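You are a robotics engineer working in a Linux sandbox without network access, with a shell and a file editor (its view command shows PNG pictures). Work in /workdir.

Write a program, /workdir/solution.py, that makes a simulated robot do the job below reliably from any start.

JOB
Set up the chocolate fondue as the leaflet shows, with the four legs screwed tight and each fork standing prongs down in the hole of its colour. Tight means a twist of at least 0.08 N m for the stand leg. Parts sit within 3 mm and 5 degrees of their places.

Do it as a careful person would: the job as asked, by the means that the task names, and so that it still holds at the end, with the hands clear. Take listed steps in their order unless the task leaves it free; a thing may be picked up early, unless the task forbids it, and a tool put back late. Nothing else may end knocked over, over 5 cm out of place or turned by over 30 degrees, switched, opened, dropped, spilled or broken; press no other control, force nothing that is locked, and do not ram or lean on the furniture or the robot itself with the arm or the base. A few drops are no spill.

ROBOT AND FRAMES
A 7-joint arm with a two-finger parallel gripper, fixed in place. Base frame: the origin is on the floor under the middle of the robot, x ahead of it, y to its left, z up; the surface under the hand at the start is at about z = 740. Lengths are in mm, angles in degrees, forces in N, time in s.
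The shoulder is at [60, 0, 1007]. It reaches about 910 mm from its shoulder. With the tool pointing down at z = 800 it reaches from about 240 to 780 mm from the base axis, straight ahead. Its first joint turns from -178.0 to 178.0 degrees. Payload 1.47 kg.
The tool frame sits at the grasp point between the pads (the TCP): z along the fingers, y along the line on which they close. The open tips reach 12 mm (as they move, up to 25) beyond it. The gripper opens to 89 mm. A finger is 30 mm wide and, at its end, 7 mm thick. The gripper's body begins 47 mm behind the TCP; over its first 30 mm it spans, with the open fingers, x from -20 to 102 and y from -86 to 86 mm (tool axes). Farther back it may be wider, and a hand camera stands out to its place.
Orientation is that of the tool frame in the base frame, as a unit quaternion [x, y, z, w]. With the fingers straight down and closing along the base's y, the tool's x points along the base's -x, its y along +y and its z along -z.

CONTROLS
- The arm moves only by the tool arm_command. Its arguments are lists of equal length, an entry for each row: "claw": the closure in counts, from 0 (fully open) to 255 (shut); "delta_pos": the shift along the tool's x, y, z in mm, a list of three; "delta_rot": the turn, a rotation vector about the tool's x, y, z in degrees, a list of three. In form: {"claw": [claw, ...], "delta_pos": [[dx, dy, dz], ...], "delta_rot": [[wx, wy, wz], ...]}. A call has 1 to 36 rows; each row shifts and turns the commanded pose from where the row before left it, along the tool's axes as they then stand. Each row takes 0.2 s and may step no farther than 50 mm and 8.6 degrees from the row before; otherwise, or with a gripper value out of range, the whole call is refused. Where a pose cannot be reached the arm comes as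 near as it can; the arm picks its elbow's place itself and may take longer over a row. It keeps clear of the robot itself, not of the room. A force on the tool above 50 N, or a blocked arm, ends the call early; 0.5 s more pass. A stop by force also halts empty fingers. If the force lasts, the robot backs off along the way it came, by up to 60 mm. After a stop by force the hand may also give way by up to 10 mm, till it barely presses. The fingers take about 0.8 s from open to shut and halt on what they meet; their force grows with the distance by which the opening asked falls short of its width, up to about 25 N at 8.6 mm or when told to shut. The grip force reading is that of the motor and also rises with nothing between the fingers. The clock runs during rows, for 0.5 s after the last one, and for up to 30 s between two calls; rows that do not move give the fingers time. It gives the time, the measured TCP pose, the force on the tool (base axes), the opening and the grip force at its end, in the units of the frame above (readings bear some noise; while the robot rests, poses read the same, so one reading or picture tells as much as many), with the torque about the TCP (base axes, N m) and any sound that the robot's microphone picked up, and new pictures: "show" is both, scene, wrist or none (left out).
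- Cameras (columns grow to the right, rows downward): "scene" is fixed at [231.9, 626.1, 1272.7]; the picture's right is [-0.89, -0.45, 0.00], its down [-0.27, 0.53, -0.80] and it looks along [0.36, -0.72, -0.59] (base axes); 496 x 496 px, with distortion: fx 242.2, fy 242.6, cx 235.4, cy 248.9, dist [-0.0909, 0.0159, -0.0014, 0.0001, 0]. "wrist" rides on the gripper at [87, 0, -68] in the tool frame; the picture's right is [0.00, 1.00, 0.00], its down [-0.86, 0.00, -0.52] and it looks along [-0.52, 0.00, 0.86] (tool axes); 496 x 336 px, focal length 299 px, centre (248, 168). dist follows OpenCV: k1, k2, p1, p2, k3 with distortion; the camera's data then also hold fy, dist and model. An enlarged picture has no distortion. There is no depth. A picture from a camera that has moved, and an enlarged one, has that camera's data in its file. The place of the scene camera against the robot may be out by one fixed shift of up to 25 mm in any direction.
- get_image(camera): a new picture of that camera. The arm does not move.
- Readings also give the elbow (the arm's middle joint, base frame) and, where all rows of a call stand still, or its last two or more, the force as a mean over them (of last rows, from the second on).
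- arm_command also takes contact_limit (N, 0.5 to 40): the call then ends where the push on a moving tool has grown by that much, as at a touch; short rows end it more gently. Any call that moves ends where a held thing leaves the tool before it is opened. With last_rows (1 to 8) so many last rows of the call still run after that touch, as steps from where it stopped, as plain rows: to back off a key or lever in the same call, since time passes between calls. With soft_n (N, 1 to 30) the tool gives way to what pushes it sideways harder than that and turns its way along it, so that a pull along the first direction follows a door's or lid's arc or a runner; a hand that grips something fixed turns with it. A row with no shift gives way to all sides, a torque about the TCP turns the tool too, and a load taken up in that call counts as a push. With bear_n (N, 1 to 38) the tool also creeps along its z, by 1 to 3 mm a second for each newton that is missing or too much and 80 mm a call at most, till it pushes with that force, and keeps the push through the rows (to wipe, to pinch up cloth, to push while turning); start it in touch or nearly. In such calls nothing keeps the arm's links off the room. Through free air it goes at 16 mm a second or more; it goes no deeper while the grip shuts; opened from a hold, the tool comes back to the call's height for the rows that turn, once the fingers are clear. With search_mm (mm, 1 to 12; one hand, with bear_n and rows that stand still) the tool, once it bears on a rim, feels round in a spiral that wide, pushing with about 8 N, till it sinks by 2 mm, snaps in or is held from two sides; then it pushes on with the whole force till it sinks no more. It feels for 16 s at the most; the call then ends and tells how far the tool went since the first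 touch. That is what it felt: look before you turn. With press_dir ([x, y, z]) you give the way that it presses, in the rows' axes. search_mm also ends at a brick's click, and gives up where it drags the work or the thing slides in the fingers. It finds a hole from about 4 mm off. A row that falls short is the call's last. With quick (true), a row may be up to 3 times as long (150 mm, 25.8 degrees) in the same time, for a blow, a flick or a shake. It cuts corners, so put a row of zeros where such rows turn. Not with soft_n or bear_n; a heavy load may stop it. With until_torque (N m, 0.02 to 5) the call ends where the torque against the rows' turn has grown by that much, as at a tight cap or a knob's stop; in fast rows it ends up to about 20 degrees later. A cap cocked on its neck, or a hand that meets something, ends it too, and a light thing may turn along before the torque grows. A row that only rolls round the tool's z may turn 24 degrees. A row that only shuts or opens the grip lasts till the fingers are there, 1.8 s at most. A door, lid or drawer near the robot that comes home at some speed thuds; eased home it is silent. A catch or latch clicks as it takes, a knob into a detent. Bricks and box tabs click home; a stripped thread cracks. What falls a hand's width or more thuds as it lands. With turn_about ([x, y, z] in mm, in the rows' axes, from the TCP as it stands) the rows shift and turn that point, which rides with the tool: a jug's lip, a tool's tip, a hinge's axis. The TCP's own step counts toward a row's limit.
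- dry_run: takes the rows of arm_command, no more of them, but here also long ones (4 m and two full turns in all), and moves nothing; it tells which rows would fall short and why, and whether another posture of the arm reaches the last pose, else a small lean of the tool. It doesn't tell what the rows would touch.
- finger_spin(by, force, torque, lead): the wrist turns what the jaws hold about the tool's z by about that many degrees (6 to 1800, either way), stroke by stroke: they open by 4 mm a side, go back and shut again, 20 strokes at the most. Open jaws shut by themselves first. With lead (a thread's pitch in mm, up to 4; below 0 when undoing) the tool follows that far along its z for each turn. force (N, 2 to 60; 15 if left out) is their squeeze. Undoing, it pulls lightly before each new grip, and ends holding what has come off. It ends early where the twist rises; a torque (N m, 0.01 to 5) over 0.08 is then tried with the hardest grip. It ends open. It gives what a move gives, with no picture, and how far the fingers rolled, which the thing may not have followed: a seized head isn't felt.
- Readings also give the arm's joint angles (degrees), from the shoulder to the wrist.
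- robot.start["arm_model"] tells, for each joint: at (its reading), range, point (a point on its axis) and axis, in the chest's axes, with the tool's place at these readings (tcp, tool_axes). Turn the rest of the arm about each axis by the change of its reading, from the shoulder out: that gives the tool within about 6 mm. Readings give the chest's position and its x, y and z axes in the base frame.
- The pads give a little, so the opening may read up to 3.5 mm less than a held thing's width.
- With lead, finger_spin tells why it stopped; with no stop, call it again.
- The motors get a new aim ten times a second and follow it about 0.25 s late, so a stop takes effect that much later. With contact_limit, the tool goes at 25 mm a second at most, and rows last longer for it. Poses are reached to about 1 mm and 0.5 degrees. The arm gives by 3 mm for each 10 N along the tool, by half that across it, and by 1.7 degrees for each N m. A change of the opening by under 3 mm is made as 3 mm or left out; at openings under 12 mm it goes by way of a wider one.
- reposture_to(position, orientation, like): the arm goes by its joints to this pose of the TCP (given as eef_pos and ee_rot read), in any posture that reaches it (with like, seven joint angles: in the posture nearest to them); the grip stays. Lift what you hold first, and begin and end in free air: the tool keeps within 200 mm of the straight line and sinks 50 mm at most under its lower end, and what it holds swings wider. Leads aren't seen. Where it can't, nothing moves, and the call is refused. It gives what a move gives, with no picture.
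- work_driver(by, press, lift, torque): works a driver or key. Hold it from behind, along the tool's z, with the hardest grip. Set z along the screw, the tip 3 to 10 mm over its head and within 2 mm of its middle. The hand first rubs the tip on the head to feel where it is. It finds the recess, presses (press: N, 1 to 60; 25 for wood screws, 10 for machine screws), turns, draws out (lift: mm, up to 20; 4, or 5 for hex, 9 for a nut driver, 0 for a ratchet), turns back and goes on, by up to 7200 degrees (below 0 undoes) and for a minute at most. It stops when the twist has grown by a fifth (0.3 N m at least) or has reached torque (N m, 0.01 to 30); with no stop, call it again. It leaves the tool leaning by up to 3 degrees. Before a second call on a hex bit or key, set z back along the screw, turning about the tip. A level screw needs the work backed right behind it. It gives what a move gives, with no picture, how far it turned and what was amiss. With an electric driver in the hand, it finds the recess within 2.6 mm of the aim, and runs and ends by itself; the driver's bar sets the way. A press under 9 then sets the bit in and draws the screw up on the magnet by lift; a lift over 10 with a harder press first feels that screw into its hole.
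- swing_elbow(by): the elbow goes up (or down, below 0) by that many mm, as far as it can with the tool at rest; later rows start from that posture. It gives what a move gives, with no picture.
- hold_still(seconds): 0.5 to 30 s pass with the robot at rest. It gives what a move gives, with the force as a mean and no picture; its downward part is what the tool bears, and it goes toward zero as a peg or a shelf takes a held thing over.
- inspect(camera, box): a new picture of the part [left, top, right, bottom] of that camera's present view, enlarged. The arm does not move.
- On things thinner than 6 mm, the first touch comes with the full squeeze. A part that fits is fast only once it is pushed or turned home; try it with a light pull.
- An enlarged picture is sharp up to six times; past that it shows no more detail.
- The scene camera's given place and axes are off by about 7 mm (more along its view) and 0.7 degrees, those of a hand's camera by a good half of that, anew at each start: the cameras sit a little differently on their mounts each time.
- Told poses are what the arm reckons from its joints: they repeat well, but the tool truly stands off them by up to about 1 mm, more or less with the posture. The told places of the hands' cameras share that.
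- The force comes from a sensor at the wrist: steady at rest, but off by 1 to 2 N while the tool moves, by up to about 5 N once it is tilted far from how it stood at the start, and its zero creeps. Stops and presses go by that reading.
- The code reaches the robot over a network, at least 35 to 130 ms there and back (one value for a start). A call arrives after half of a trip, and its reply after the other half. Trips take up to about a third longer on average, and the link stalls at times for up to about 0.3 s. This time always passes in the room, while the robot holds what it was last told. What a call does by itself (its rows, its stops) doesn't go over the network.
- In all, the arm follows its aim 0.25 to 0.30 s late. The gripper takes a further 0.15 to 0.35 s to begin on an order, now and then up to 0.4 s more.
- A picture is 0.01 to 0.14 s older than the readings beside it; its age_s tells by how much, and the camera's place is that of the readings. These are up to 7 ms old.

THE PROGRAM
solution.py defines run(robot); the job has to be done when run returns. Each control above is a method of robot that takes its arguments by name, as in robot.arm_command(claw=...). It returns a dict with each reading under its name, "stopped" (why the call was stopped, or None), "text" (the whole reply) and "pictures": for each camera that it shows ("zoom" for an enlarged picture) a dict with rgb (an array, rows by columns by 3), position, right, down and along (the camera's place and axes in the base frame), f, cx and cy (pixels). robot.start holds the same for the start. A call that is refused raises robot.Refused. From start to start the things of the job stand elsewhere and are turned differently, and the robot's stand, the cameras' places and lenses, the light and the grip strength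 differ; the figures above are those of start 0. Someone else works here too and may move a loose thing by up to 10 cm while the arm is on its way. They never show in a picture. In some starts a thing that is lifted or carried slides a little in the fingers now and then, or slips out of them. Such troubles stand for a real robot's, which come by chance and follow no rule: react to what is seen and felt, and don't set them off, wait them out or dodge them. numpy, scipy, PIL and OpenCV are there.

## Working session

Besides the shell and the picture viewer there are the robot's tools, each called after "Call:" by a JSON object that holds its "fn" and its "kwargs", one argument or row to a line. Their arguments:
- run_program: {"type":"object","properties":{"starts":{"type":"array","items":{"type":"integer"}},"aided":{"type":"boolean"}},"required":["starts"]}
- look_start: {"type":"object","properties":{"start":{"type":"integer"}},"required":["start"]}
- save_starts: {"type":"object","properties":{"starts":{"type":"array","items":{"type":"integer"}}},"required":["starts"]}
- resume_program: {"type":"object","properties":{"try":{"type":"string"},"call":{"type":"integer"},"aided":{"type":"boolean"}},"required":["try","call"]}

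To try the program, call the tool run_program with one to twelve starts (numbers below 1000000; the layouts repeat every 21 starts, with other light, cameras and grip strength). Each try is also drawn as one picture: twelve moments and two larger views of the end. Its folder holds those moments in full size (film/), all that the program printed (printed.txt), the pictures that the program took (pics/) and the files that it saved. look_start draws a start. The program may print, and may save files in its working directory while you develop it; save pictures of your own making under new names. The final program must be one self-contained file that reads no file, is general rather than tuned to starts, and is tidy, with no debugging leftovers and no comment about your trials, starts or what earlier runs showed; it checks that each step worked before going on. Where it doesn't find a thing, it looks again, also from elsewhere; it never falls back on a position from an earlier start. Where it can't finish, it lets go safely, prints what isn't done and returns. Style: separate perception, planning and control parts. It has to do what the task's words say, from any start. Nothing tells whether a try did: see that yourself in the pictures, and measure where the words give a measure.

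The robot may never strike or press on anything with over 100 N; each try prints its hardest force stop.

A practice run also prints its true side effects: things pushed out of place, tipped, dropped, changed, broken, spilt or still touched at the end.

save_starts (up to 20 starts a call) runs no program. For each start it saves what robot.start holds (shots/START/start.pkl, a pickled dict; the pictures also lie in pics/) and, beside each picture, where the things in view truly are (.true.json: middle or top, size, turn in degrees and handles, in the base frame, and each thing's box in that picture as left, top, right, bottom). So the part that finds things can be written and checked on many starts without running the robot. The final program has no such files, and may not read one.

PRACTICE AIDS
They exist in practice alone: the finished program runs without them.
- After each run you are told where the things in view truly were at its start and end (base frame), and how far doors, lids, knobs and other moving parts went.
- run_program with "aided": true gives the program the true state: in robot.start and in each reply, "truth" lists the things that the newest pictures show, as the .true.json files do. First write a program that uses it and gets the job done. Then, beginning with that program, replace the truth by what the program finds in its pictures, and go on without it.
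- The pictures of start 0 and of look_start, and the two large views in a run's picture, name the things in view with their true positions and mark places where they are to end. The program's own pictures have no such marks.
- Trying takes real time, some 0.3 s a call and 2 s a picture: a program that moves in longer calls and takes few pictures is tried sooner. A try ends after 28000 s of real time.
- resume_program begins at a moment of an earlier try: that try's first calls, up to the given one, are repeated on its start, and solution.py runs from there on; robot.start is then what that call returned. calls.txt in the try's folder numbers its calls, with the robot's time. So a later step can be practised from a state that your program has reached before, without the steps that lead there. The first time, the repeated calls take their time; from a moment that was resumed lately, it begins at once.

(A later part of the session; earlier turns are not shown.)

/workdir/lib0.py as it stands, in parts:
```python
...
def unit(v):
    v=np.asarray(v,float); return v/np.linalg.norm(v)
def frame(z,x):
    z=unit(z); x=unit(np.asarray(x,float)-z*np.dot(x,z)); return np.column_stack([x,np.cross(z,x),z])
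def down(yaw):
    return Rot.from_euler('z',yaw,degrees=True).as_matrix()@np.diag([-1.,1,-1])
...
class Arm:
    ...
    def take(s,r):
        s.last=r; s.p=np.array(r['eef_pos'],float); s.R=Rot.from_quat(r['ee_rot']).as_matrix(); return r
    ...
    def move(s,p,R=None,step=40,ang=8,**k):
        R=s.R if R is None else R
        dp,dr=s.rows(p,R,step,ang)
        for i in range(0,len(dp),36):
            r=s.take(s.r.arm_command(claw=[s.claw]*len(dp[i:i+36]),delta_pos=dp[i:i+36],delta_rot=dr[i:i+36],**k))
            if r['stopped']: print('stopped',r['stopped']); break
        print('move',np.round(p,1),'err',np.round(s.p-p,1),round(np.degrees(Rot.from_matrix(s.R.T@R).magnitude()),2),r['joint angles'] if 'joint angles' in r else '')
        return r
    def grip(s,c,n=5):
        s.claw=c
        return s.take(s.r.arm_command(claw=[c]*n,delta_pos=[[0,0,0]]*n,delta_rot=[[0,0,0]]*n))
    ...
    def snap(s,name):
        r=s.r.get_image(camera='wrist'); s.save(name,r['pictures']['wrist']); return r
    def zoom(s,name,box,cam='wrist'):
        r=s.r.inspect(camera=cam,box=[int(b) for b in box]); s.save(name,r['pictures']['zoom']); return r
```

View /workdir/v/a.png

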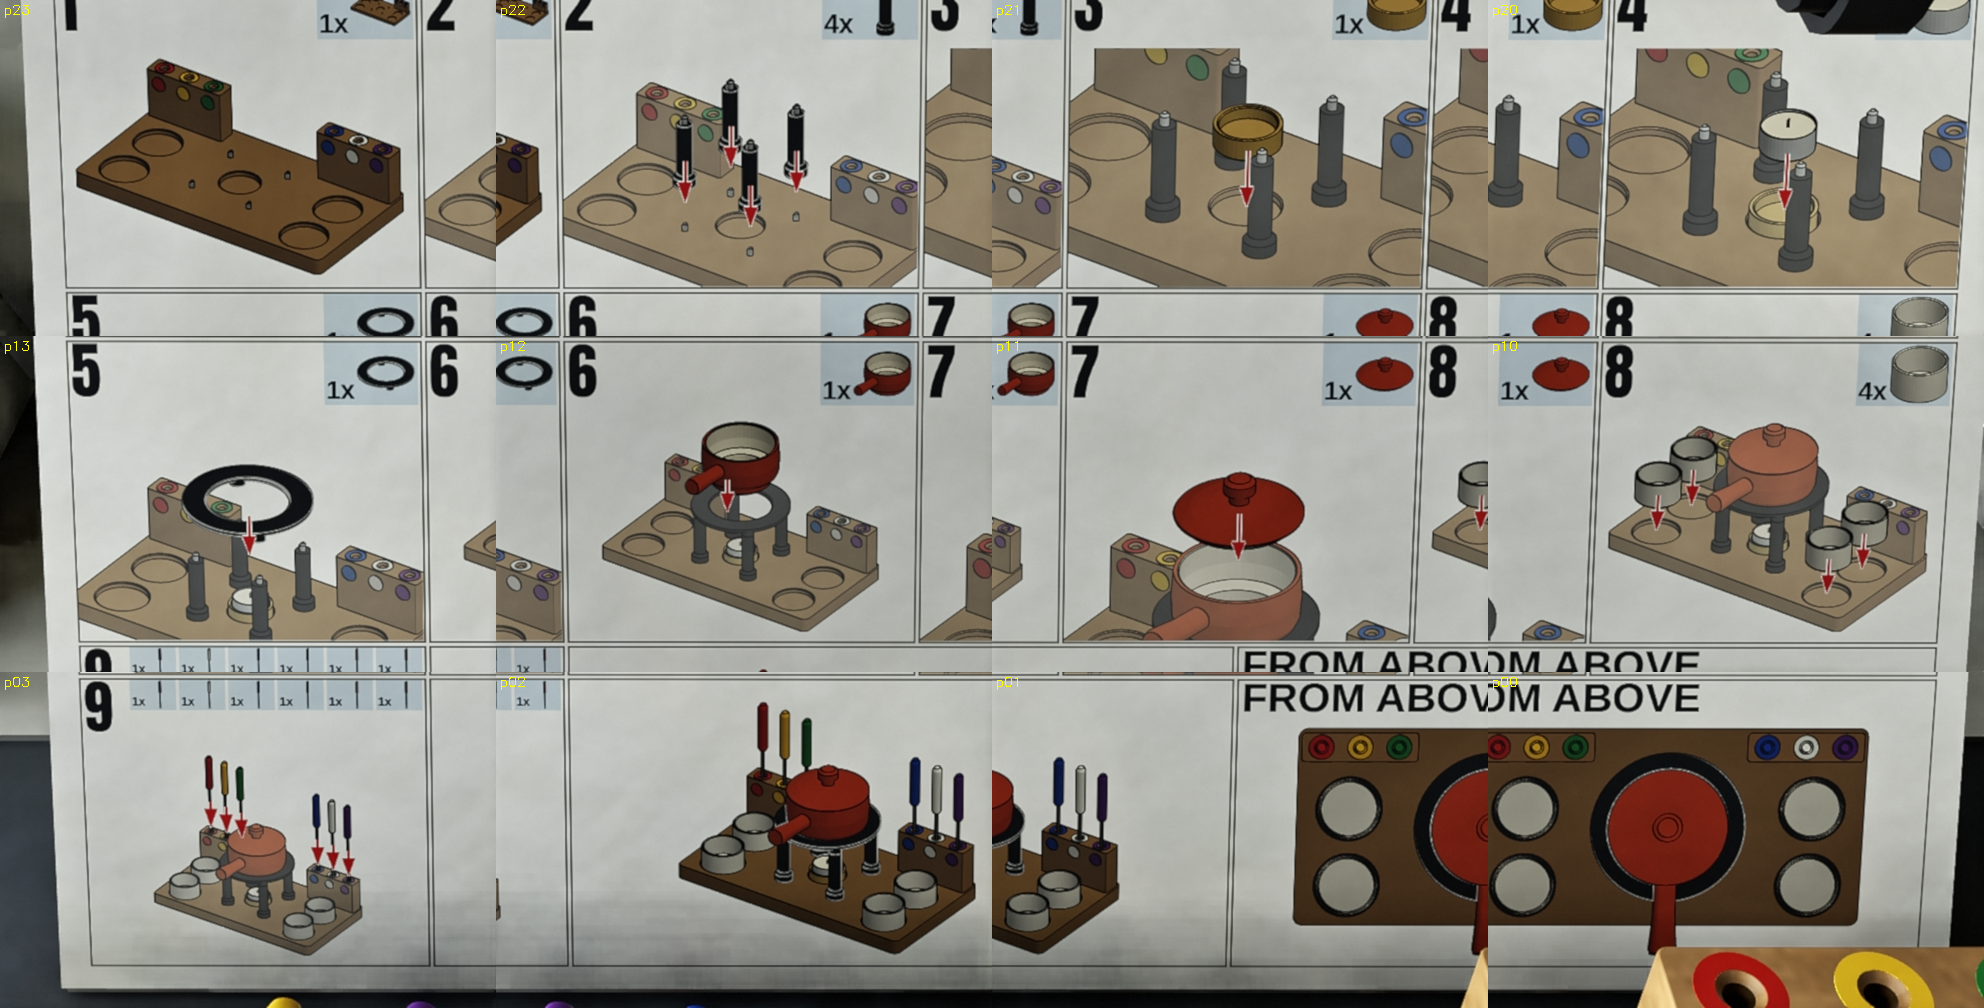

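View /workdir/v/b.png

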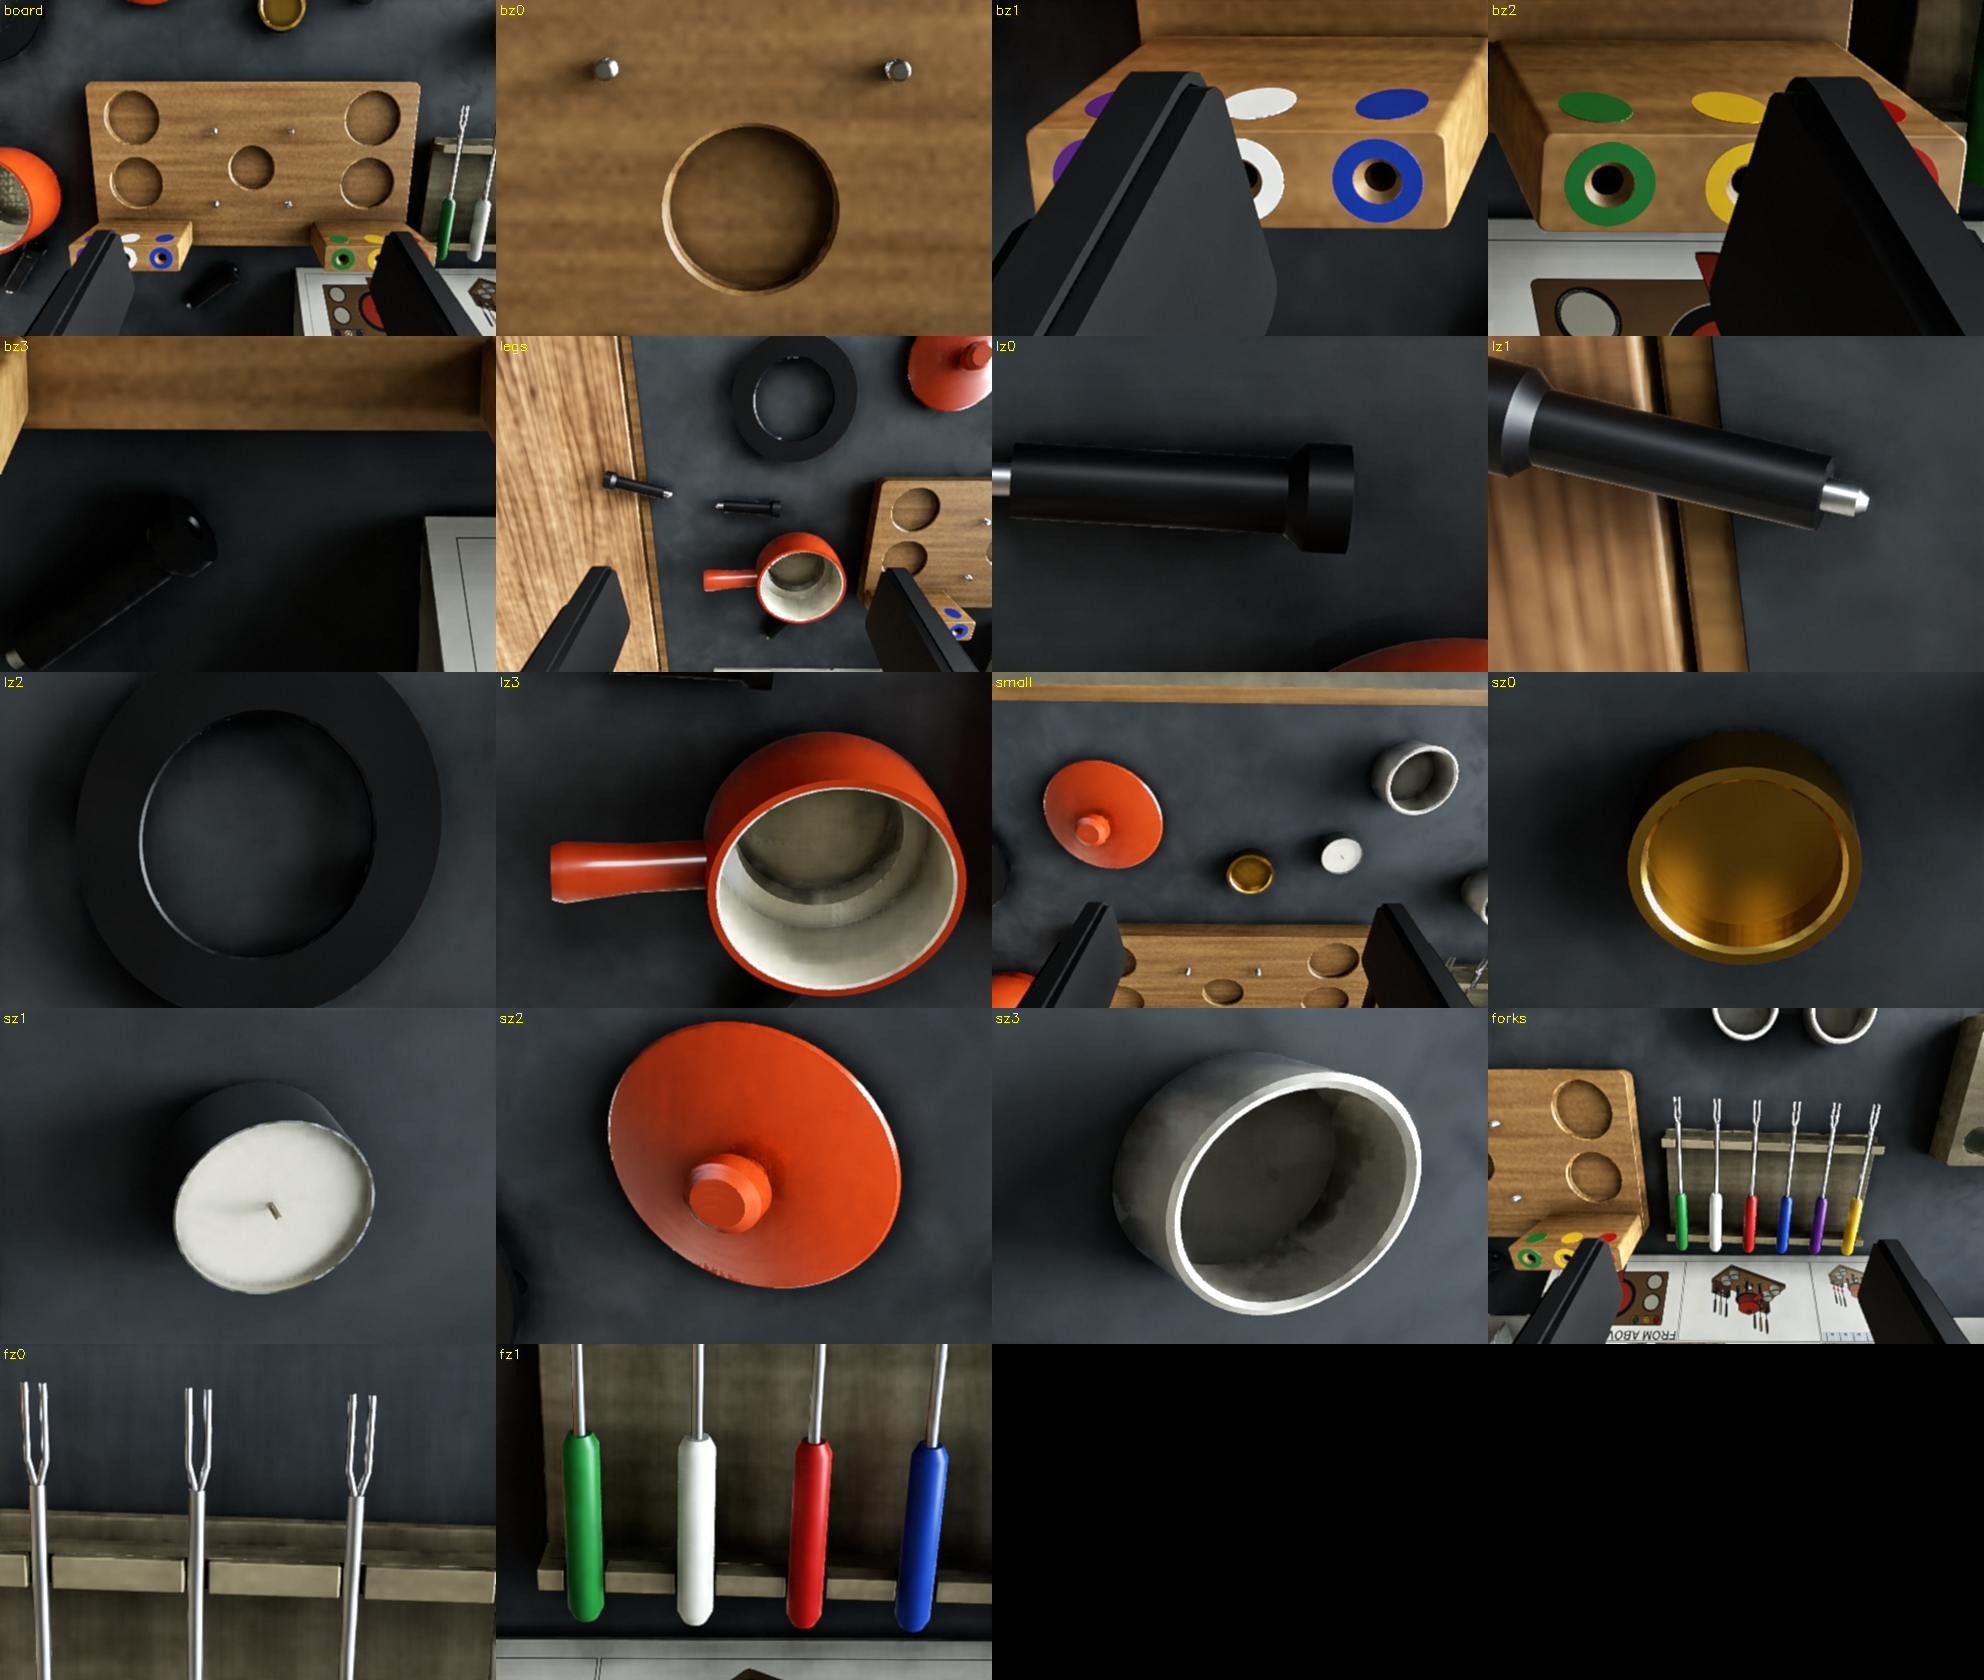

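Call:
{"fn": "save_starts", "kwargs": {
  "starts": [21,22,23,24]
}}

```text
shots/21: start.pkl, pics/000_scene.true.json, pics/000_wrist.true.json
shots/22: start.pkl, pics/000_scene.true.json, pics/000_wrist.true.json
shots/23: start.pkl, pics/000_scene.true.json, pics/000_wrist.true.json
shots/24: start.pkl, pics/000_scene.true.json, pics/000_wrist.true.json
```

```bash
cd /workdir; cat > lay.py <<'E'
import json,numpy as np,pickle
for s in list(range(20))+[21,22]:
    t=json.load(open(f'shots/{s}/pics/000_scene.true.json'))['things']
    b=[x for x in t if x['name']=='fondue board'][0]
    a=np.radians(b['yaw']+90); R=np.array([[np.cos(a),-np.sin(a)],[np.sin(a),np.cos(a)]])
    c=np.array(b['centre'][:2])
    f=lambda p:tuple(int(round(v)) for v in R.T@(np.array(p[:2])-c))
    out=f"{s} base{f([0,0])} "
    for x in t:
        n=x['name']
        if n=='fondue board': continue
        if n=='fondue fork': continue
        out+={'tea light holder':'H','tea light':'T','pot ring':'R','fondue pot':'P','fondue pot lid':'L','dipping dish':'D'}[n]+str(f(x['centre'])).replace(' ','')+(str(int(x['yaw']-b['yaw'])) if n=='fondue pot' else '')+' '
    F=sorted([x for x in t if x['name']=='fondue fork'],key=lambda x:f(x['centre'])[1])
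    out+=f"F{f(F[0]['centre'])}{f(F[-1]['centre'])} r={np.hypot(F[-1]['centre'][0]-60,F[-1]['centre'][1]):.0f}"
    print(out)
for s in [0,1,2,21]:
    d=pickle.load(open(f'shots/{s}/start.pkl','rb')); print(d['arm_model']['point'][:2],d['arm_model']['range'],d['chest position'])
E
python3 lay.py
cat > kin0.py <<'E'
import pickle,numpy as np
from scipy.spatial.transform import Rotation as Rot
np.set_printoptions(precision=3,suppress=True,linewidth=150)
for s in [0,1,2,5]:
    m=pickle.load(open(f'shots/{s}/start.pkl','rb'))['arm_model']
    P=np.array(m['point']);A=np.array(m['axis']);q=np.array(m['at']);tcp=np.array(m['tcp']);T=np.array(m['tool_axes']).T
    for i in range(6,-1,-1):
        R=Rot.from_rotvec(-q[i]*A[i]/np.linalg.norm(A[i]),degrees=True).as_matrix()
        P[i+1:]=(P[i+1:]-P[i])@R.T+P[i];A[i+1:]=A[i+1:]@R.T;tcp=R@(tcp-P[i])+P[i];T=R@T
    print(np.hstack([P,A]),tcp,T.ravel())
E
python3 kin0.py
```

```text
0 base(-635, 20) H(-164,29) T(-188,115) R(-177,-280) P(30,-298)90 L(-220,-107) D(-264,161) D(-249,452) D(-143,282) D(-141,364) F(18, 216)(24, 406) r=713
1 base(-626, 126) H(-254,-2) T(-258,119) R(-206,-289) P(77,-296)186 L(-194,-113) D(-166,63) D(-164,156) D(-139,309) D(-232,387) F(10, 213)(-1, 403) r=663
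2 base(-653, -42) H(-275,-10) T(-164,189) R(-245,-298) P(42,-289)221 L(-229,-133) D(-300,322) D(-185,8) D(-204,267) D(-234,480) F(-13, 247)(-36, 436) r=734
3 base(-626, -209) H(-151,-4) T(-259,19) R(-215,-330) P(123,-300)27 L(-185,-145) D(-157,118) D(-256,172) D(-272,289) D(48,354) F(-81, 235)(-124, 420) r=767
4 base(-635, 69) H(-269,-40) T(-163,108) R(-132,-267) P(110,-324)123 L(-170,-126) D(-218,196) D(-164,24) D(-161,276) D(-242,356) F(6, 233)(19, 424) r=729
5 base(-651, -74) H(-135,-36) T(-294,201) R(-235,-254) P(20,-282)82 L(-273,-105) D(-242,62) D(-280,453) D(-217,236) D(-252,341) F(-78, 217)(-66, 407) r=753
6 base(-635, 20) H(-138,81) T(-279,158) R(-195,-290) P(123,-290)60 L(-218,-108) D(-262,346) D(-175,232) D(-230,43) D(-242,450) F(-27, 233)(-73, 418) r=681
7 base(-648, -91) H(-231,38) T(-138,34) R(-171,-290) P(41,-297)246 L(-207,-92) D(-229,329) D(-139,136) D(-248,134) D(-151,414) F(-14, 233)(-15, 423) r=770
8 base(-646, -17) H(-159,-37) T(-185,40) R(-152,-288) P(34,-276)91 L(-177,-146) D(-154,142) D(-154,358) D(-172,254) D(-277,384) F(-6, 222)(-9, 411) r=757
9 base(-645, 47) H(-180,-7) T(-275,-82) R(-244,-285) P(94,-306)65 L(-178,-120) D(-174,84) D(-179,182) D(-237,399) D(-221,313) F(-9, 233)(-8, 422) r=730
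10 base(-635, 69) H(-143,54) T(-134,-32) R(-229,-297) P(78,-322)63 L(-254,-115) D(-248,71) D(-158,197) D(-223,316) D(-211,436) F(1, 252)(-32, 439) r=696
11 base(-638, -128) H(-239,12) T(-153,23) R(-108,-301) P(51,-291)76 L(-247,-111) D(-245,106) D(-186,200) D(-163,307) D(-255,310) F(-20, 235)(-20, 424) r=769
12 base(-635, 20) H(-174,77) T(-163,-3) R(-212,-289) P(31,-277)92 L(-214,-110) D(-245,191) D(-147,234) D(-137,343) D(-190,439) F(13, 242)(-3, 431) r=704
13 base(-653, -9) H(-157,17) T(-204,244) R(-137,-290) P(17,-315)91 L(-184,-148) D(-269,145) D(-280,270) D(-152,93) D(-222,372) F(-13, 223)(-13, 413) r=717
14 base(-635, -30) H(-226,75) T(-181,-8) R(-135,-274) P(30,-280)90 L(-198,-115) D(-267,-1) D(-158,231) D(-196,155) D(-252,315) F(-21, 214)(-25, 404) r=741
15 base(-630, -113) H(-153,104) T(-237,112) R(-207,-311) P(-30,-291)94 L(-190,-37) D(-254,219) D(-138,323) D(-234,346) D(-142,223) F(-2, 213)(-8, 403) r=762
16 base(-641, 108) H(-138,107) T(-127,301) R(-238,-241) P(113,-356)176 L(-213,-96) D(-223,29) D(-248,143) D(-232,236) D(-183,396) F(16, 263)(-24, 448) r=691
17 base(-652, 27) H(-176,129) T(-286,159) R(-168,-284) P(6,-283)85 L(-218,-92) D(-255,470) D(-169,272) D(-238,37) D(-249,356) F(-22, 237)(-50, 425) r=672
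18 base(-635, -80) H(-257,141) T(-259,355) R(-135,-270) P(30,-298)90 L(-222,-92) D(-162,95) D(-209,246) D(-224,487) D(62,478) F(-1, 212)(21, 401) r=766
19 base(-639, 69) H(-251,-5) T(-279,-90) R(-124,-274) P(41,-277)88 L(-179,-125) D(-148,98) D(-204,409) D(-236,305) D(-242,115) F(4, 231)(9, 421) r=723
21 base(-635, 20) H(-164,29) T(-188,115) R(-177,-280) P(30,-298)90 L(-220,-107) D(-264,161) D(-249,452) D(-143,282) D(-141,364) F(18, 216)(24, 406) r=713
22 base(-626, 126) H(-254,-2) T(-258,119) R(-206,-289) P(77,-296)186 L(-194,-113) D(-166,63) D(-164,156) D(-139,309) D(-232,387) F(10, 213)(-1, 403) r=663
[[60.0, 0.0, 0.0], [60.0, 0.0, 0.0]] [[-175.0, 175.0], [-116.0, 118.0], [-175.0, 175.0], [-3.0, 181.0], [-175.0, 175.0], [-95.0, 178.0], [-175.0, 175.0]] [0.0, -0.1, 1006.8]
[[60.0, 0.0, 0.0], [60.0, 0.0, 0.0]] [[-175.0, 175.0], [-116.0, 118.0], [-175.0, 175.0], [-3.0, 181.0], [-175.0, 175.0], [-95.0, 178.0], [-175.0, 175.0]] [-0.0, 0.0, 1007.0]
[[60.0, 0.0, 0.0], [60.0, 0.0, 0.0]] [[-175.0, 175.0], [-116.0, 118.0], [-175.0, 175.0], [-3.0, 181.0], [-175.0, 175.0], [-95.0, 178.0], [-175.0, 175.0]] [-0.0, 0.1, 1006.9]
[[60.0, 0.0, 0.0], [60.0, 0.0, 0.0]] [[-175.0, 175.0], [-116.0, 118.0], [-175.0, 175.0], [-3.0, 181.0], [-175.0, 175.0], [-95.0, 178.0], [-175.0, 175.0]] [-0.2, 0.0, 1007.0]
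[[ 60.      0.      0.      0.      0.      1.   ]
 [ 60.      0.      0.      0.      1.      0.   ]
 [ 59.99   -0.031 293.021  -0.      0.      1.   ]
 [112.522  -0.013 293.025   0.      1.     -0.   ]
 [ 34.977   0.041 635.542  -0.      0.      1.   ]
 [ 34.977   0.041 635.542  -0.      1.     -0.   ]
 [-40.995   0.006 732.537  -0.      0.      1.   ]] [-41.039   0.042 882.337] [-1.  0. -0. -0. -1.  0. -0.  0.  1.]
[[ 60.      0.      0.      0.      0.      1.   ]
 [ 60.      0.      0.      0.      1.      0.   ]
 [ 59.955  -0.058 292.97   -0.      0.      1.   ]
 [112.551  -0.023 293.037   0.      1.     -0.   ]
 [ 35.14    0.02  635.521  -0.     -0.      1.   ]
 [ 35.14    0.02  635.521  -0.      1.     -0.   ]
 [-40.851   0.02  732.461  -0.     -0.      1.   ]] [-40.857   0.058 882.261] [-1.  0. -0. -0. -1. -0. -0. -0.  1.]
[[ 60.      0.      0.      0.      0.      1.   ]
 [ 60.      0.      0.      0.      1.      0.   ]
 [ 59.971   0.052 292.985  -0.     -0.      1.   ]
 [112.453  -0.017 293.029   0.      1.     -0.   ]
 [ 34.981   0.061 635.572  -0.     -0.      1.   ]
 [ 34.981   0.061 635.572   0.      1.     -0.   ]
 [-41.022   0.046 732.553  -0.      0.      1.   ]] [-41.056   0.099 882.353] [-1. -0. -0.  0. -1.  0. -0.  0.  1.]
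[[ 60.      0.      0.      0.      0.      1.   ]
 [ 60.      0.      0.      0.      1.      0.   ]
 [ 60.006  -0.031 292.966  -0.      0.      1.   ]
 [112.453   0.008 293.043   0.      1.      0.   ]
 [ 34.944  -0.031 635.643  -0.     -0.      1.   ]
 [ 34.944  -0.031 635.643   0.      1.      0.   ]
 [-41.004   0.06  732.657   0.      0.      1.   ]] [-41.001   0.09  882.457] [-1. -0.  0.  0. -1.  0.  0.  0.  1.]
```

```bash
cd /workdir; cat > kin.py <<'E'
import numpy as np
SHOULDER=np.array([60.,0,1007]); UPPER=np.array([52.5,0,293.]); FORE=np.array([-77.5,0,342.5]); HAND=np.array([-76.,0,246.8])
LIMITS=np.array([[-175,175],[-116,118],[-175,175],[-3,181],[-175,175],[-95,178],[-175,175]],float)
FLIP=np.diag([-1.,-1,1])
def rot_z(deg):
    a=np.radians(deg); c,s=np.cos(a),np.sin(a); o=np.zeros_like(c)
    return np.stack([c,-s,o,s,c,o,o,o,o+1],-1).reshape(np.shape(a)+(3,3))
def rot_y(deg):
    a=np.radians(deg); c,s=np.cos(a),np.sin(a); o=np.zeros_like(c)
    return np.stack([c,o,s,o,o+1,o,-s,o,c],-1).reshape(np.shape(a)+(3,3))
def fk(q):
    q=np.asarray(q,float)
    r3=rot_z(q[...,0])@rot_y(q[...,1])@rot_z(q[...,2]); r4=r3@rot_y(q[...,3]); r6=r4@rot_z(q[...,4])@rot_y(q[...,5])
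    e=SHOULDER+r3@UPPER; w=e+r4@FORE
    return w+r6@HAND, r6@rot_z(q[...,6])@FLIP, e, w
def nrm(v): return v/np.maximum(np.linalg.norm(v,axis=-1,keepdims=True),1e-9)
def ik(p,R,step=2.0):
    q7=np.arange(-174,174.1,step)
    r6=R@FLIP@rot_z(-q7); v=p-r6@HAND-SHOULDER; L=np.linalg.norm(v,axis=1)
    l1,l2=np.linalg.norm(UPPER),np.linalg.norm(FORE)
    c=(L**2-l1**2-l2**2)/(2*l1*l2); ok=np.abs(c)<1
    q7,r6,v,c=q7[ok],r6[ok],nrm(v[ok]),c[ok]
    q4=np.degrees(np.arctan2(UPPER[0],UPPER[2])-np.arctan2(FORE[0],FORE[2])+np.arccos(c))
    v3=nrm(UPPER+rot_y(q4)@FORE); n3=np.cross([0,1,0],v3)
    g=np.radians(q4)-np.arctan2(v3[:,0],v3[:,2])
    y6=r6[:,:,1]; k=(y6*v).sum(1); e1=y6-k[:,None]*v; m=np.linalg.norm(e1,axis=1)+1e-9; e1/=m[:,None]
    cphi=-k/(m*np.tan(g)); ok=np.abs(cphi)<=1
    out=[]
    for sg in (1,-1):
        n=cphi[ok,None]*e1[ok]+sg*np.sqrt(1-cphi[ok,None]**2)*np.cross(v[ok],e1[ok])
        r3=np.stack([v[ok],n,np.cross(v[ok],n)],-1)@np.stack([v3[ok],n3[ok],np.cross(v3[ok],n3[ok])],-2)
        w=np.swapaxes(r3@rot_y(q4[ok]),1,2)@r6[ok]
        q5=np.degrees(np.arctan2(-w[:,0,1],w[:,1,1])); q6=np.degrees(np.arctan2(-w[:,2,0],w[:,2,2]))
        for s in (1,-1):
            q1=np.degrees(np.arctan2(s*r3[:,1,2],s*r3[:,0,2])); q2=s*np.degrees(np.arccos(np.clip(r3[:,2,2],-1,1))); q3=np.degrees(np.arctan2(s*r3[:,2,1],-s*r3[:,2,0]))
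            out.append(np.stack([q1,q2,q3,q4[ok],q5,q6,q7[ok]],1))
    q=np.concatenate(out)
    return q[((q>LIMITS[:,0])&(q<LIMITS[:,1])).all(1)]
def best(p,R):
    q=ik(np.asarray(p,float),R)
    if not len(q): return None
    cost=np.abs(q[:,2])+0.5*np.abs(q[:,4])+5*np.maximum(0,25-np.minimum(q-LIMITS[:,0],LIMITS[:,1]-q)).sum(1)
    return q[np.argmin(cost)]
E
python3 - <<'E'
from kin import *
from lib0 import *
import pickle,time
np.set_printoptions(precision=1,suppress=True,linewidth=150)
for s in range(8):
    d=pickle.load(open(f'shots/{s}/start.pkl','rb'))
    p,R,e,w=fk(d['arm_model']['at']); pic=d['pictures']['wrist']; Rt=Rot.from_quat(d['ee_rot']).as_matrix()
    print(p-d['eef_pos'],Rt.T@(pic['position']-d['eef_pos']),(Rt.T@pic['along'])*1000,(Rt.T@pic['right'])*1000)
t=time.time();q=ik(np.array([600,100,800.]),down(0));print(time.time()-t,len(q),np.abs(fk(q)[0]-[600,100,800]).max(),np.abs(fk(q)[1]-down(0)).max())
for y in (0,90,-90,180): print(y,best([600,0,800],down(y)))
print(best([700,100,900],frame([1,0,0],[0,0,1])),best([700,100,900],frame([1,0,0],[0,0,-1])))
print(pickle.load(open('shots/15/start.pkl','rb'))['pictures']['scene']['along'])
E
```

```text
[ 0.   0.1 -0.1] [ 86.4  -0.6 -66.9] [-517.1    0.6  855.9] [   0.5 1000.    -0.4]
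[-0.2 -0.2 -0. ] [ 86.6  -0.7 -67.4] [-516.5    0.6  856.3] [   0.4 1000.    -0.5]
[0.2 0.  0.1] [ 85.5   0.1 -67.5] [-516.1   -0.4  856.5] [   1.6 1000.     1.6]
[-0.2  0.1  0. ] [ 87.    0.  -67.5] [-517.8    0.2  855.6] [   1.8 1000.     0.9]
[-0.  -0.1  0. ] [ 87.2   0.2 -67.2] [-518.3   -1.5  855.3] [  -1.3 1000.     1. ]
[0.  0.  0.1] [ 86.5   0.5 -67.7] [-518.2    0.7  855.2] [   0.8 1000.    -0.3]
[-0.1 -0.1 -0. ] [ 86.8   0.7 -67.4] [-517.4    0.6  855.7] [   0.3 1000.    -0.5]
[0.2 0.1 0.1] [ 85.8  -0.2 -67.4] [-518.6    0.5  855.1] [  -1.3 1000.    -1.3]
0.0009434223175048828 136 1.0394735454610782e-06 2.2788443463839375e-09
0 [ -50.9   44.2   58.8  108.5  -46.5   55.3 -150. ]
90 [  0.   26.   -0.  111.5   0.   42.4  90. ]
-90 [ -0.   26.    0.  111.5  -0.   42.4 -90. ]
180 [  0.   26.   -0.  111.5   0.   42.4   0. ]
[ 48.3  62.3 -40.4 119.4  23.  -70.3  30. ] [  48.3   62.3  -40.4  119.4   23.   -70.3 -150. ]
[ 0.6 -0.4 -0.7]
```

```bash
cd /workdir; cat >> lib0.py <<'E'
def proj(pic,P):
    d=np.asarray(P,float)-pic['position']; z=d@pic['along']
    return np.stack([pic['cx']+pic['f']*(d@pic['right'])/z, pic['cy']+pic['f']*(d@pic['down'])/z],-1)
def zoom_at(a,name,pic,P,w,cam='wrist'):
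    H=pic['rgb'].shape[0]
    u,v=proj(pic,P); h=w*H/496
    u=np.clip(u,w/2,496-w/2); v=np.clip(v,h/2,H-h/2)
    return a.zoom(name,[u-w/2,v-h/2,u+w/2,v+h/2],cam)
def rep(a,p,R,q=None):
    q=best(p,R) if q is None else q
    r=a.take(a.r.reposture_to(position=list(map(float,p)),orientation=Rot.from_matrix(R).as_quat().tolist(),like=q.tolist()))
    print('rep',np.round(p,1),'err',np.round(a.p-p,1),round(np.degrees(Rot.from_matrix(a.R.T@R).magnitude()),2),np.round(q),r['joint angles'],r['clock'],r['stopped'])
    return r
E
cat kin.py lib0.py > solution.py; cat >> solution.py <<'E'
def run(robot):
    a=Arm(robot); sc=robot.start['pictures']['scene']
    P=np.array([480,120,960.]); v=unit(P-sc['position'])
    R=frame(np.array([0,0,-1.])-v*(-v[2]),-v)
    R2=R@Rot.from_euler('z',90,degrees=True).as_matrix()
    R=R@Rot.from_euler('z',180,degrees=True).as_matrix()
    r=rep(a,P,R); print(r['text'])
    for i in range(3):
        a.take(robot.hold_still(seconds=1)); print(a.p-P)
    for c in (0,60,100,160,200,220,255):
        r=a.grip(c,6); print(c,r['gripper_width'],r['grasp_force'],a.p-P)
        if c in (0,100,200,255):
            r=zoom_at(a,f'g{c}',sc,P-R[:,2]*50,110,'scene'); pickle.dump((a.p,a.R),open(f'g{c}_pose.pkl','wb'))
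            a.snap(f'w{c}')
    zoom_at(a,f'gw',sc,P-R[:,2]*140,220,'scene'); pickle.dump((a.p,a.R),open(f'gw_pose.pkl','wb'))
    rep(a,P,R2); a.take(robot.hold_still(seconds=1))
    zoom_at(a,f'gs',sc,P-R[:,2]*50,130,'scene'); pickle.dump((a.p,a.R),open(f'gs_pose.pkl','wb'))
    zoom_at(a,f'gsw',sc,P-R[:,2]*140,220,'scene'); pickle.dump((a.p,a.R),open(f'gsw_pose.pkl','wb'))
    P=np.array([500,0,900.]); rep(a,P,down(180))
    for i in range(3):
        a.take(robot.hold_still(seconds=0.5)); print(a.p-P)
    for d in ([40,0,0],[0,0,0],[0,0,0],[0,40,0],[0,0,0],[0,0,0],[0,0,40],[0,0,0],[0,0,0],[0.5,0,0],[0.5,0,0],[0,0.5,0],[0,0.5,0],[0,0,0.5],[0,0,0.5],[0,0,0]):
        r=a.take(robot.arm_command(claw=[255],delta_pos=[d],delta_rot=[[0,0,0]])); print(d,np.round(a.p-P,1),r['ee_rot'],r['clock'],r['wrist_force'])
    print(robot.dry_run(claw=[255]*2,delta_pos=[[100,0,0],[300,0,0]],delta_rot=[[0,0,0]]*2))
E
```

```text
(no output)
```

Call:
{"fn": "run_program", "kwargs": {
  "starts": [15]
}}

```text
start 15: the program ran to its end; ended at 47 s after 45 calls; force stops 0; side effects: none; picture: runs/006_start15/film.png
truly, at the start (base frame, mm): fondue board middle [634.0, 91.0, 782.0], turned -92.0 degrees; tea light holder middle [485.0, 200.0, 748.0], turned 70.0 degrees; tea light middle [401.0, 211.0, 749.0], turned -173.0 degrees; pot ring middle [416.0, -213.0, 747.0], turned 80.0 degrees; fondue pot middle [594.0, -199.0, 771.0], turned 2.0 degrees; fondue pot lid middle [443.0, 61.0, 760.0], turned 156.0 degrees; dipping dish middle [388.0, 319.0, 756.0], turned 23.0 degrees; dipping dish middle [507.0, 419.0, 756.0], turned 92.0 degrees; dipping dish middle [412.0, 445.0, 756.0], turned 171.0 degrees; dipping dish middle [500.0, 319.0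, 756.0], turned 159.0 degrees; fondue fork middle [639.0, 380.0, 764.0], turned -90.0 degrees; fondue fork middle [640.0, 494.0, 764.0], turned -90.0 degrees; fondue fork middle [639.0, 304.0, 764.0], turned -90.0 degrees; fondue fork middle [640.0, 418.0, 764.0], turned -90.0 degrees; fondue fork middle [639.0, 342.0, 764.0], turned -90.0 degrees; fondue fork middle [640.0, 456.0, 764.0], turned -90.0 degrees
truly, at the end (base frame, mm): fondue board middle [634.0, 91.0, 782.0], turned -92.0 degrees; tea light holder middle [485.0, 200.0, 748.0], turned 70.0 degrees; tea light middle [401.0, 211.0, 749.0], turned -173.0 degrees; pot ring middle [416.0, -213.0, 747.0], turned 80.0 degrees; fondue pot middle [594.0, -199.0, 771.0], turned 2.0 degrees; fondue pot lid middle [443.0, 61.0, 760.0], turned 156.0 degrees; dipping dish middle [388.0, 319.0, 756.0], turned 23.0 degrees; dipping dish middle [507.0, 419.0, 756.0], turned 92.0 degrees; dipping dish middle [412.0, 445.0, 756.0], turned 171.0 degrees; dipping dish middle [500.0, 319.0, 756.0], turned 159.0 degrees; fondue fork middle [639.0, 380.0, 764.0], turned -90.0 degrees; fondue fork middle [640.0, 494.0, 764.0], turned -90.0 degrees; fondue fork middle [639.0, 304.0, 764.0], turned -90.0 degrees; fondue fork middle [640.0, 418.0, 764.0], turned -90.0 degrees; fondue fork middle [639.0, 342.0, 764.0], turned -90.0 degrees; fondue fork middle [640.0, 456.0, 764.0], turned -90.0 degrees
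.1, 120.0, 960.3]
ee_rot: [0.904, -0.344, -0.236, -0.09]
wrist_force: [1.2, 0.4, -0.3]
ft_torque: [-0.04, 0.16, 0.08]
gripper_width: 88.9
grasp_force: 0.1
joint angles: [12.2, 9.6, -8.0, 106.9, 21.8, 85.4, 39.7]
elbow: [159.0, 14.0, 1286.9]
chest position: [0.1, -0.1, 1007.0]
chest axes: [[1.0, 0.0, 0.0], [0.0, 1.0, 0.0], [0.0, 0.0, 1.0]]
[0.1 0.2 0.2]
[0.1 0.2 0.2]
[0.1 0.2 0.2]
0 88.9 0.1 [0.1 0.2 0.2]
60 67.9 0.0 [0.2 0.1 0.2]
100 53.9 0.1 [0.2 0.1 0.2]
160 32.9 0.0 [0.2 0.1 0.2]
200 18.9 0.1 [0.2 0.1 0.2]
220 11.9 0.0 [0.2 0.1 0.2]
255 0.0 15.8 [0.2 0.1 0.2]
rep [480. 120. 960.] err [-0.3 -0.3  0.3] 0.17 [  9.  10.  -4. 107.  21.  85. -50.] [6.3, 9.5, -1.8, 107.0, 21.2, 85.2, -49.9] 27.4 None
rep [500.   0. 900.] err [-0.1  0.4 -0.6] 0.26 [ -0.  -1.   0. 130.   0.  51.   0.] [6.8, -0.9, -6.8, 129.7, 0.1, 51.0, -0.1] 30.8 None
[-0.1  0.3 -0.5]
[-0.1  0.3 -0.5]
[-0.1  0.3 -0.5]
[40, 0, 0] [40.5  0.1  0.5] [1.0, 0.001, 0.001, -0.002] 34.7 [0.2, 0.1, 0.2]
[0, 0, 0] [40.1  0.2  0. ] [1.0, 0.001, 0.002, -0.002] 35.5 [-0.1, 0.2, 0.5]
[0, 0, 0] [40.   0.2  0. ] [1.0, 0.001, 0.002, -0.002] 36.3 [-0.1, 0.2, 0.2]
[0, 40, 0] [ 40.3 -39.9  -0.2] [1.0, 0.002, 0.001, -0.002] 37.1 [-0.1, -0.6, 0.0]
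[0, 0, 0] [ 40.4 -39.7   0.1] [1.0, 0.001, 0.001, -0.002] 37.9 [0.1, 0.0, 0.3]
[0, 0, 0] [ 40.4 -39.7   0.1] [1.0, 0.001, 0.001, -0.002] 38.7 [0.1, 0.2, 0.2]
[0, 0, 40] [ 40.  -39.8 -40.2] [1.0, 0.001, 0.001, -0.002] 39.5 [-0.5, 0.1, 0.1]
[0, 0, 0] [ 39.9 -39.6 -40.1] [1.0, 0.001, 0.002, -0.002] 40.2 [-0.2, 0.0, 0.2]
[0, 0, 0] [ 40.  -39.6 -40.1] [1.0, 0.001, 0.002, -0.002] 41.0 [0.1, 0.2, 0.3]
[0.5, 0, 0] [ 40.  -39.6 -40.1] [1.0, 0.001, 0.002, -0.002] 41.8 [0.0, 0.2, 0.3]
[0.5, 0, 0] [ 40.7 -40.5 -40.1] [1.0, 0.001, 0.002, -0.002] 42.6 [0.1, 0.2, 0.3]
[0, 0.5, 0] [ 40.6 -40.4 -40.1] [1.0, 0.001, 0.002, -0.002] 43.4 [0.0, 0.0, 0.3]
[0, 0.5, 0] [ 40.7 -40.4 -40. ] [1.0, 0.001, 0.002, -0.002] 44.2 [-0.1, 0.1, 0.3]
[0, 0, 0.5] [ 40.7 -40.4 -40.1] [1.0, 0.001, 0.002, -0.002] 45.0 [0.1, 0.3, 0.4]
[0, 0, 0.5] [ 41.5 -41.1 -40.9] [1.0, 0.001, 0.002, -0.002] 45.8 [0.1, -0.2, 0.3]
[0, 0, 0] [ 41.5 -41.  -40.8] [1.0, 0.001, 0.002, -0.002] 46.6 [-0.1, 0.0, 0.4]
{'stopped': None, 'text': 'would fall short: row 2 (row 2: the arm is stretched; short by 165.0 mm and 0.0 degrees; no clear posture reaches the last pose from here)', 'would fall short': 'row 2 (row 2: the arm is stretched; short by 165.0 mm and 0.0 degrees; no clear posture reaches the last pose from here)', 'pictures': {}}
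```

```bash
cd /workdir; R=runs/006_start15; head -c 700 $R/printed.txt; cat > gv.py <<'E'
from lib0 import *
R_='runs/006_start15/'
ims=[]
for n,ax in [('g0',1),('g100',1),('g200',1),('g255',1),('gw',1),('gs',0),('gsw',0)]:
    pic=pickle.load(open(R_+n+'.pkl','rb')); p,R=pickle.load(open(R_+n+'_pose.pkl','rb'))
    wide='w' in n; s=1.2 if wide else 2.6
    zz,yy=np.mgrid[0:520,0:520].astype(float)
    z0=-360 if wide else -150
    P=p+((yy-260)/s)[...,None]*R[:,ax]+(zz/s+z0)[...,None]*R[:,2]
    uv=proj(pic,P).astype(np.float32)
    im=cv2.remap(pic['rgb'],uv[...,0],uv[...,1],cv2.INTER_CUBIC)
    im=(255*(im/255.)**0.6).astype(np.uint8)[:,:,::-1].copy()
    st=50 if wide else 20
    for t in range(-400,401,st):
        x=int(260+t*s); y=int((t-z0)*s)
        cv2.line(im,(x,0),(x,8),(0,0,255));cv2.putText(im,str(t),(x-10,20),0,0.35,(0,0,255))
        cv2.putText(im,str(t),(0,y+4),0,0.35,(0,0,255))
        for u in range(-400,401,st): cv2.circle(im,(x,int((u-z0)*s)),1,(0,0,255),-1)
    ims.append(im)
ims.append(ims[0]*0)
cv2.imwrite('v/a.png',np.vstack([np.hstack(ims[:4]),np.hstack(ims[4:])]))
E
python3 gv.py
```

```text
rep [480. 120. 960.] err [0.1 0.  0.3] 0.16 [  9.  10.  -4. 107.  21.  85.  40.] [12.2, 9.6, -8.0, 106.9, 21.8, 85.4, 39.7] 4.4 None
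clock: 4.4
eef_pos: [480.1, 120.0, 960.3]
ee_rot: [0.904, -0.344, -0.236, -0.09]
wrist_force: [1.2, 0.4, -0.3]
ft_torque: [-0.04, 0.16, 0.08]
gripper_width: 88.9
grasp_force: 0.1
joint angles: [12.2, 9.6, -8.0, 106.9, 21.8, 85.4, 39.7]
elbow: [159.0, 14.0, 1286.9]
chest position: [0.1, -0.1, 1007.0]
chest axes: [[1.0, 0.0, 0.0], [0.0, 1.0, 0.0], [0.0, 0.0, 1.0]]
[0.1 0.2 0.2]
[0.1 0.2 0.2]
[0.1 0.2 0.2]
0 88.9 0.1 [0.1 0.2 0.2]
60 67.9 0.0 [0.2 0.1 0.2]
100 53.9 0.1 [0.2 0.1 0.2]
160 32.9 0.0 [0.2 0.1 0.2]
200 18.9 0.1 [0.2 0.1 0.2]
220 11.9 0.0 [0.2 0.1 0.2]
2
```

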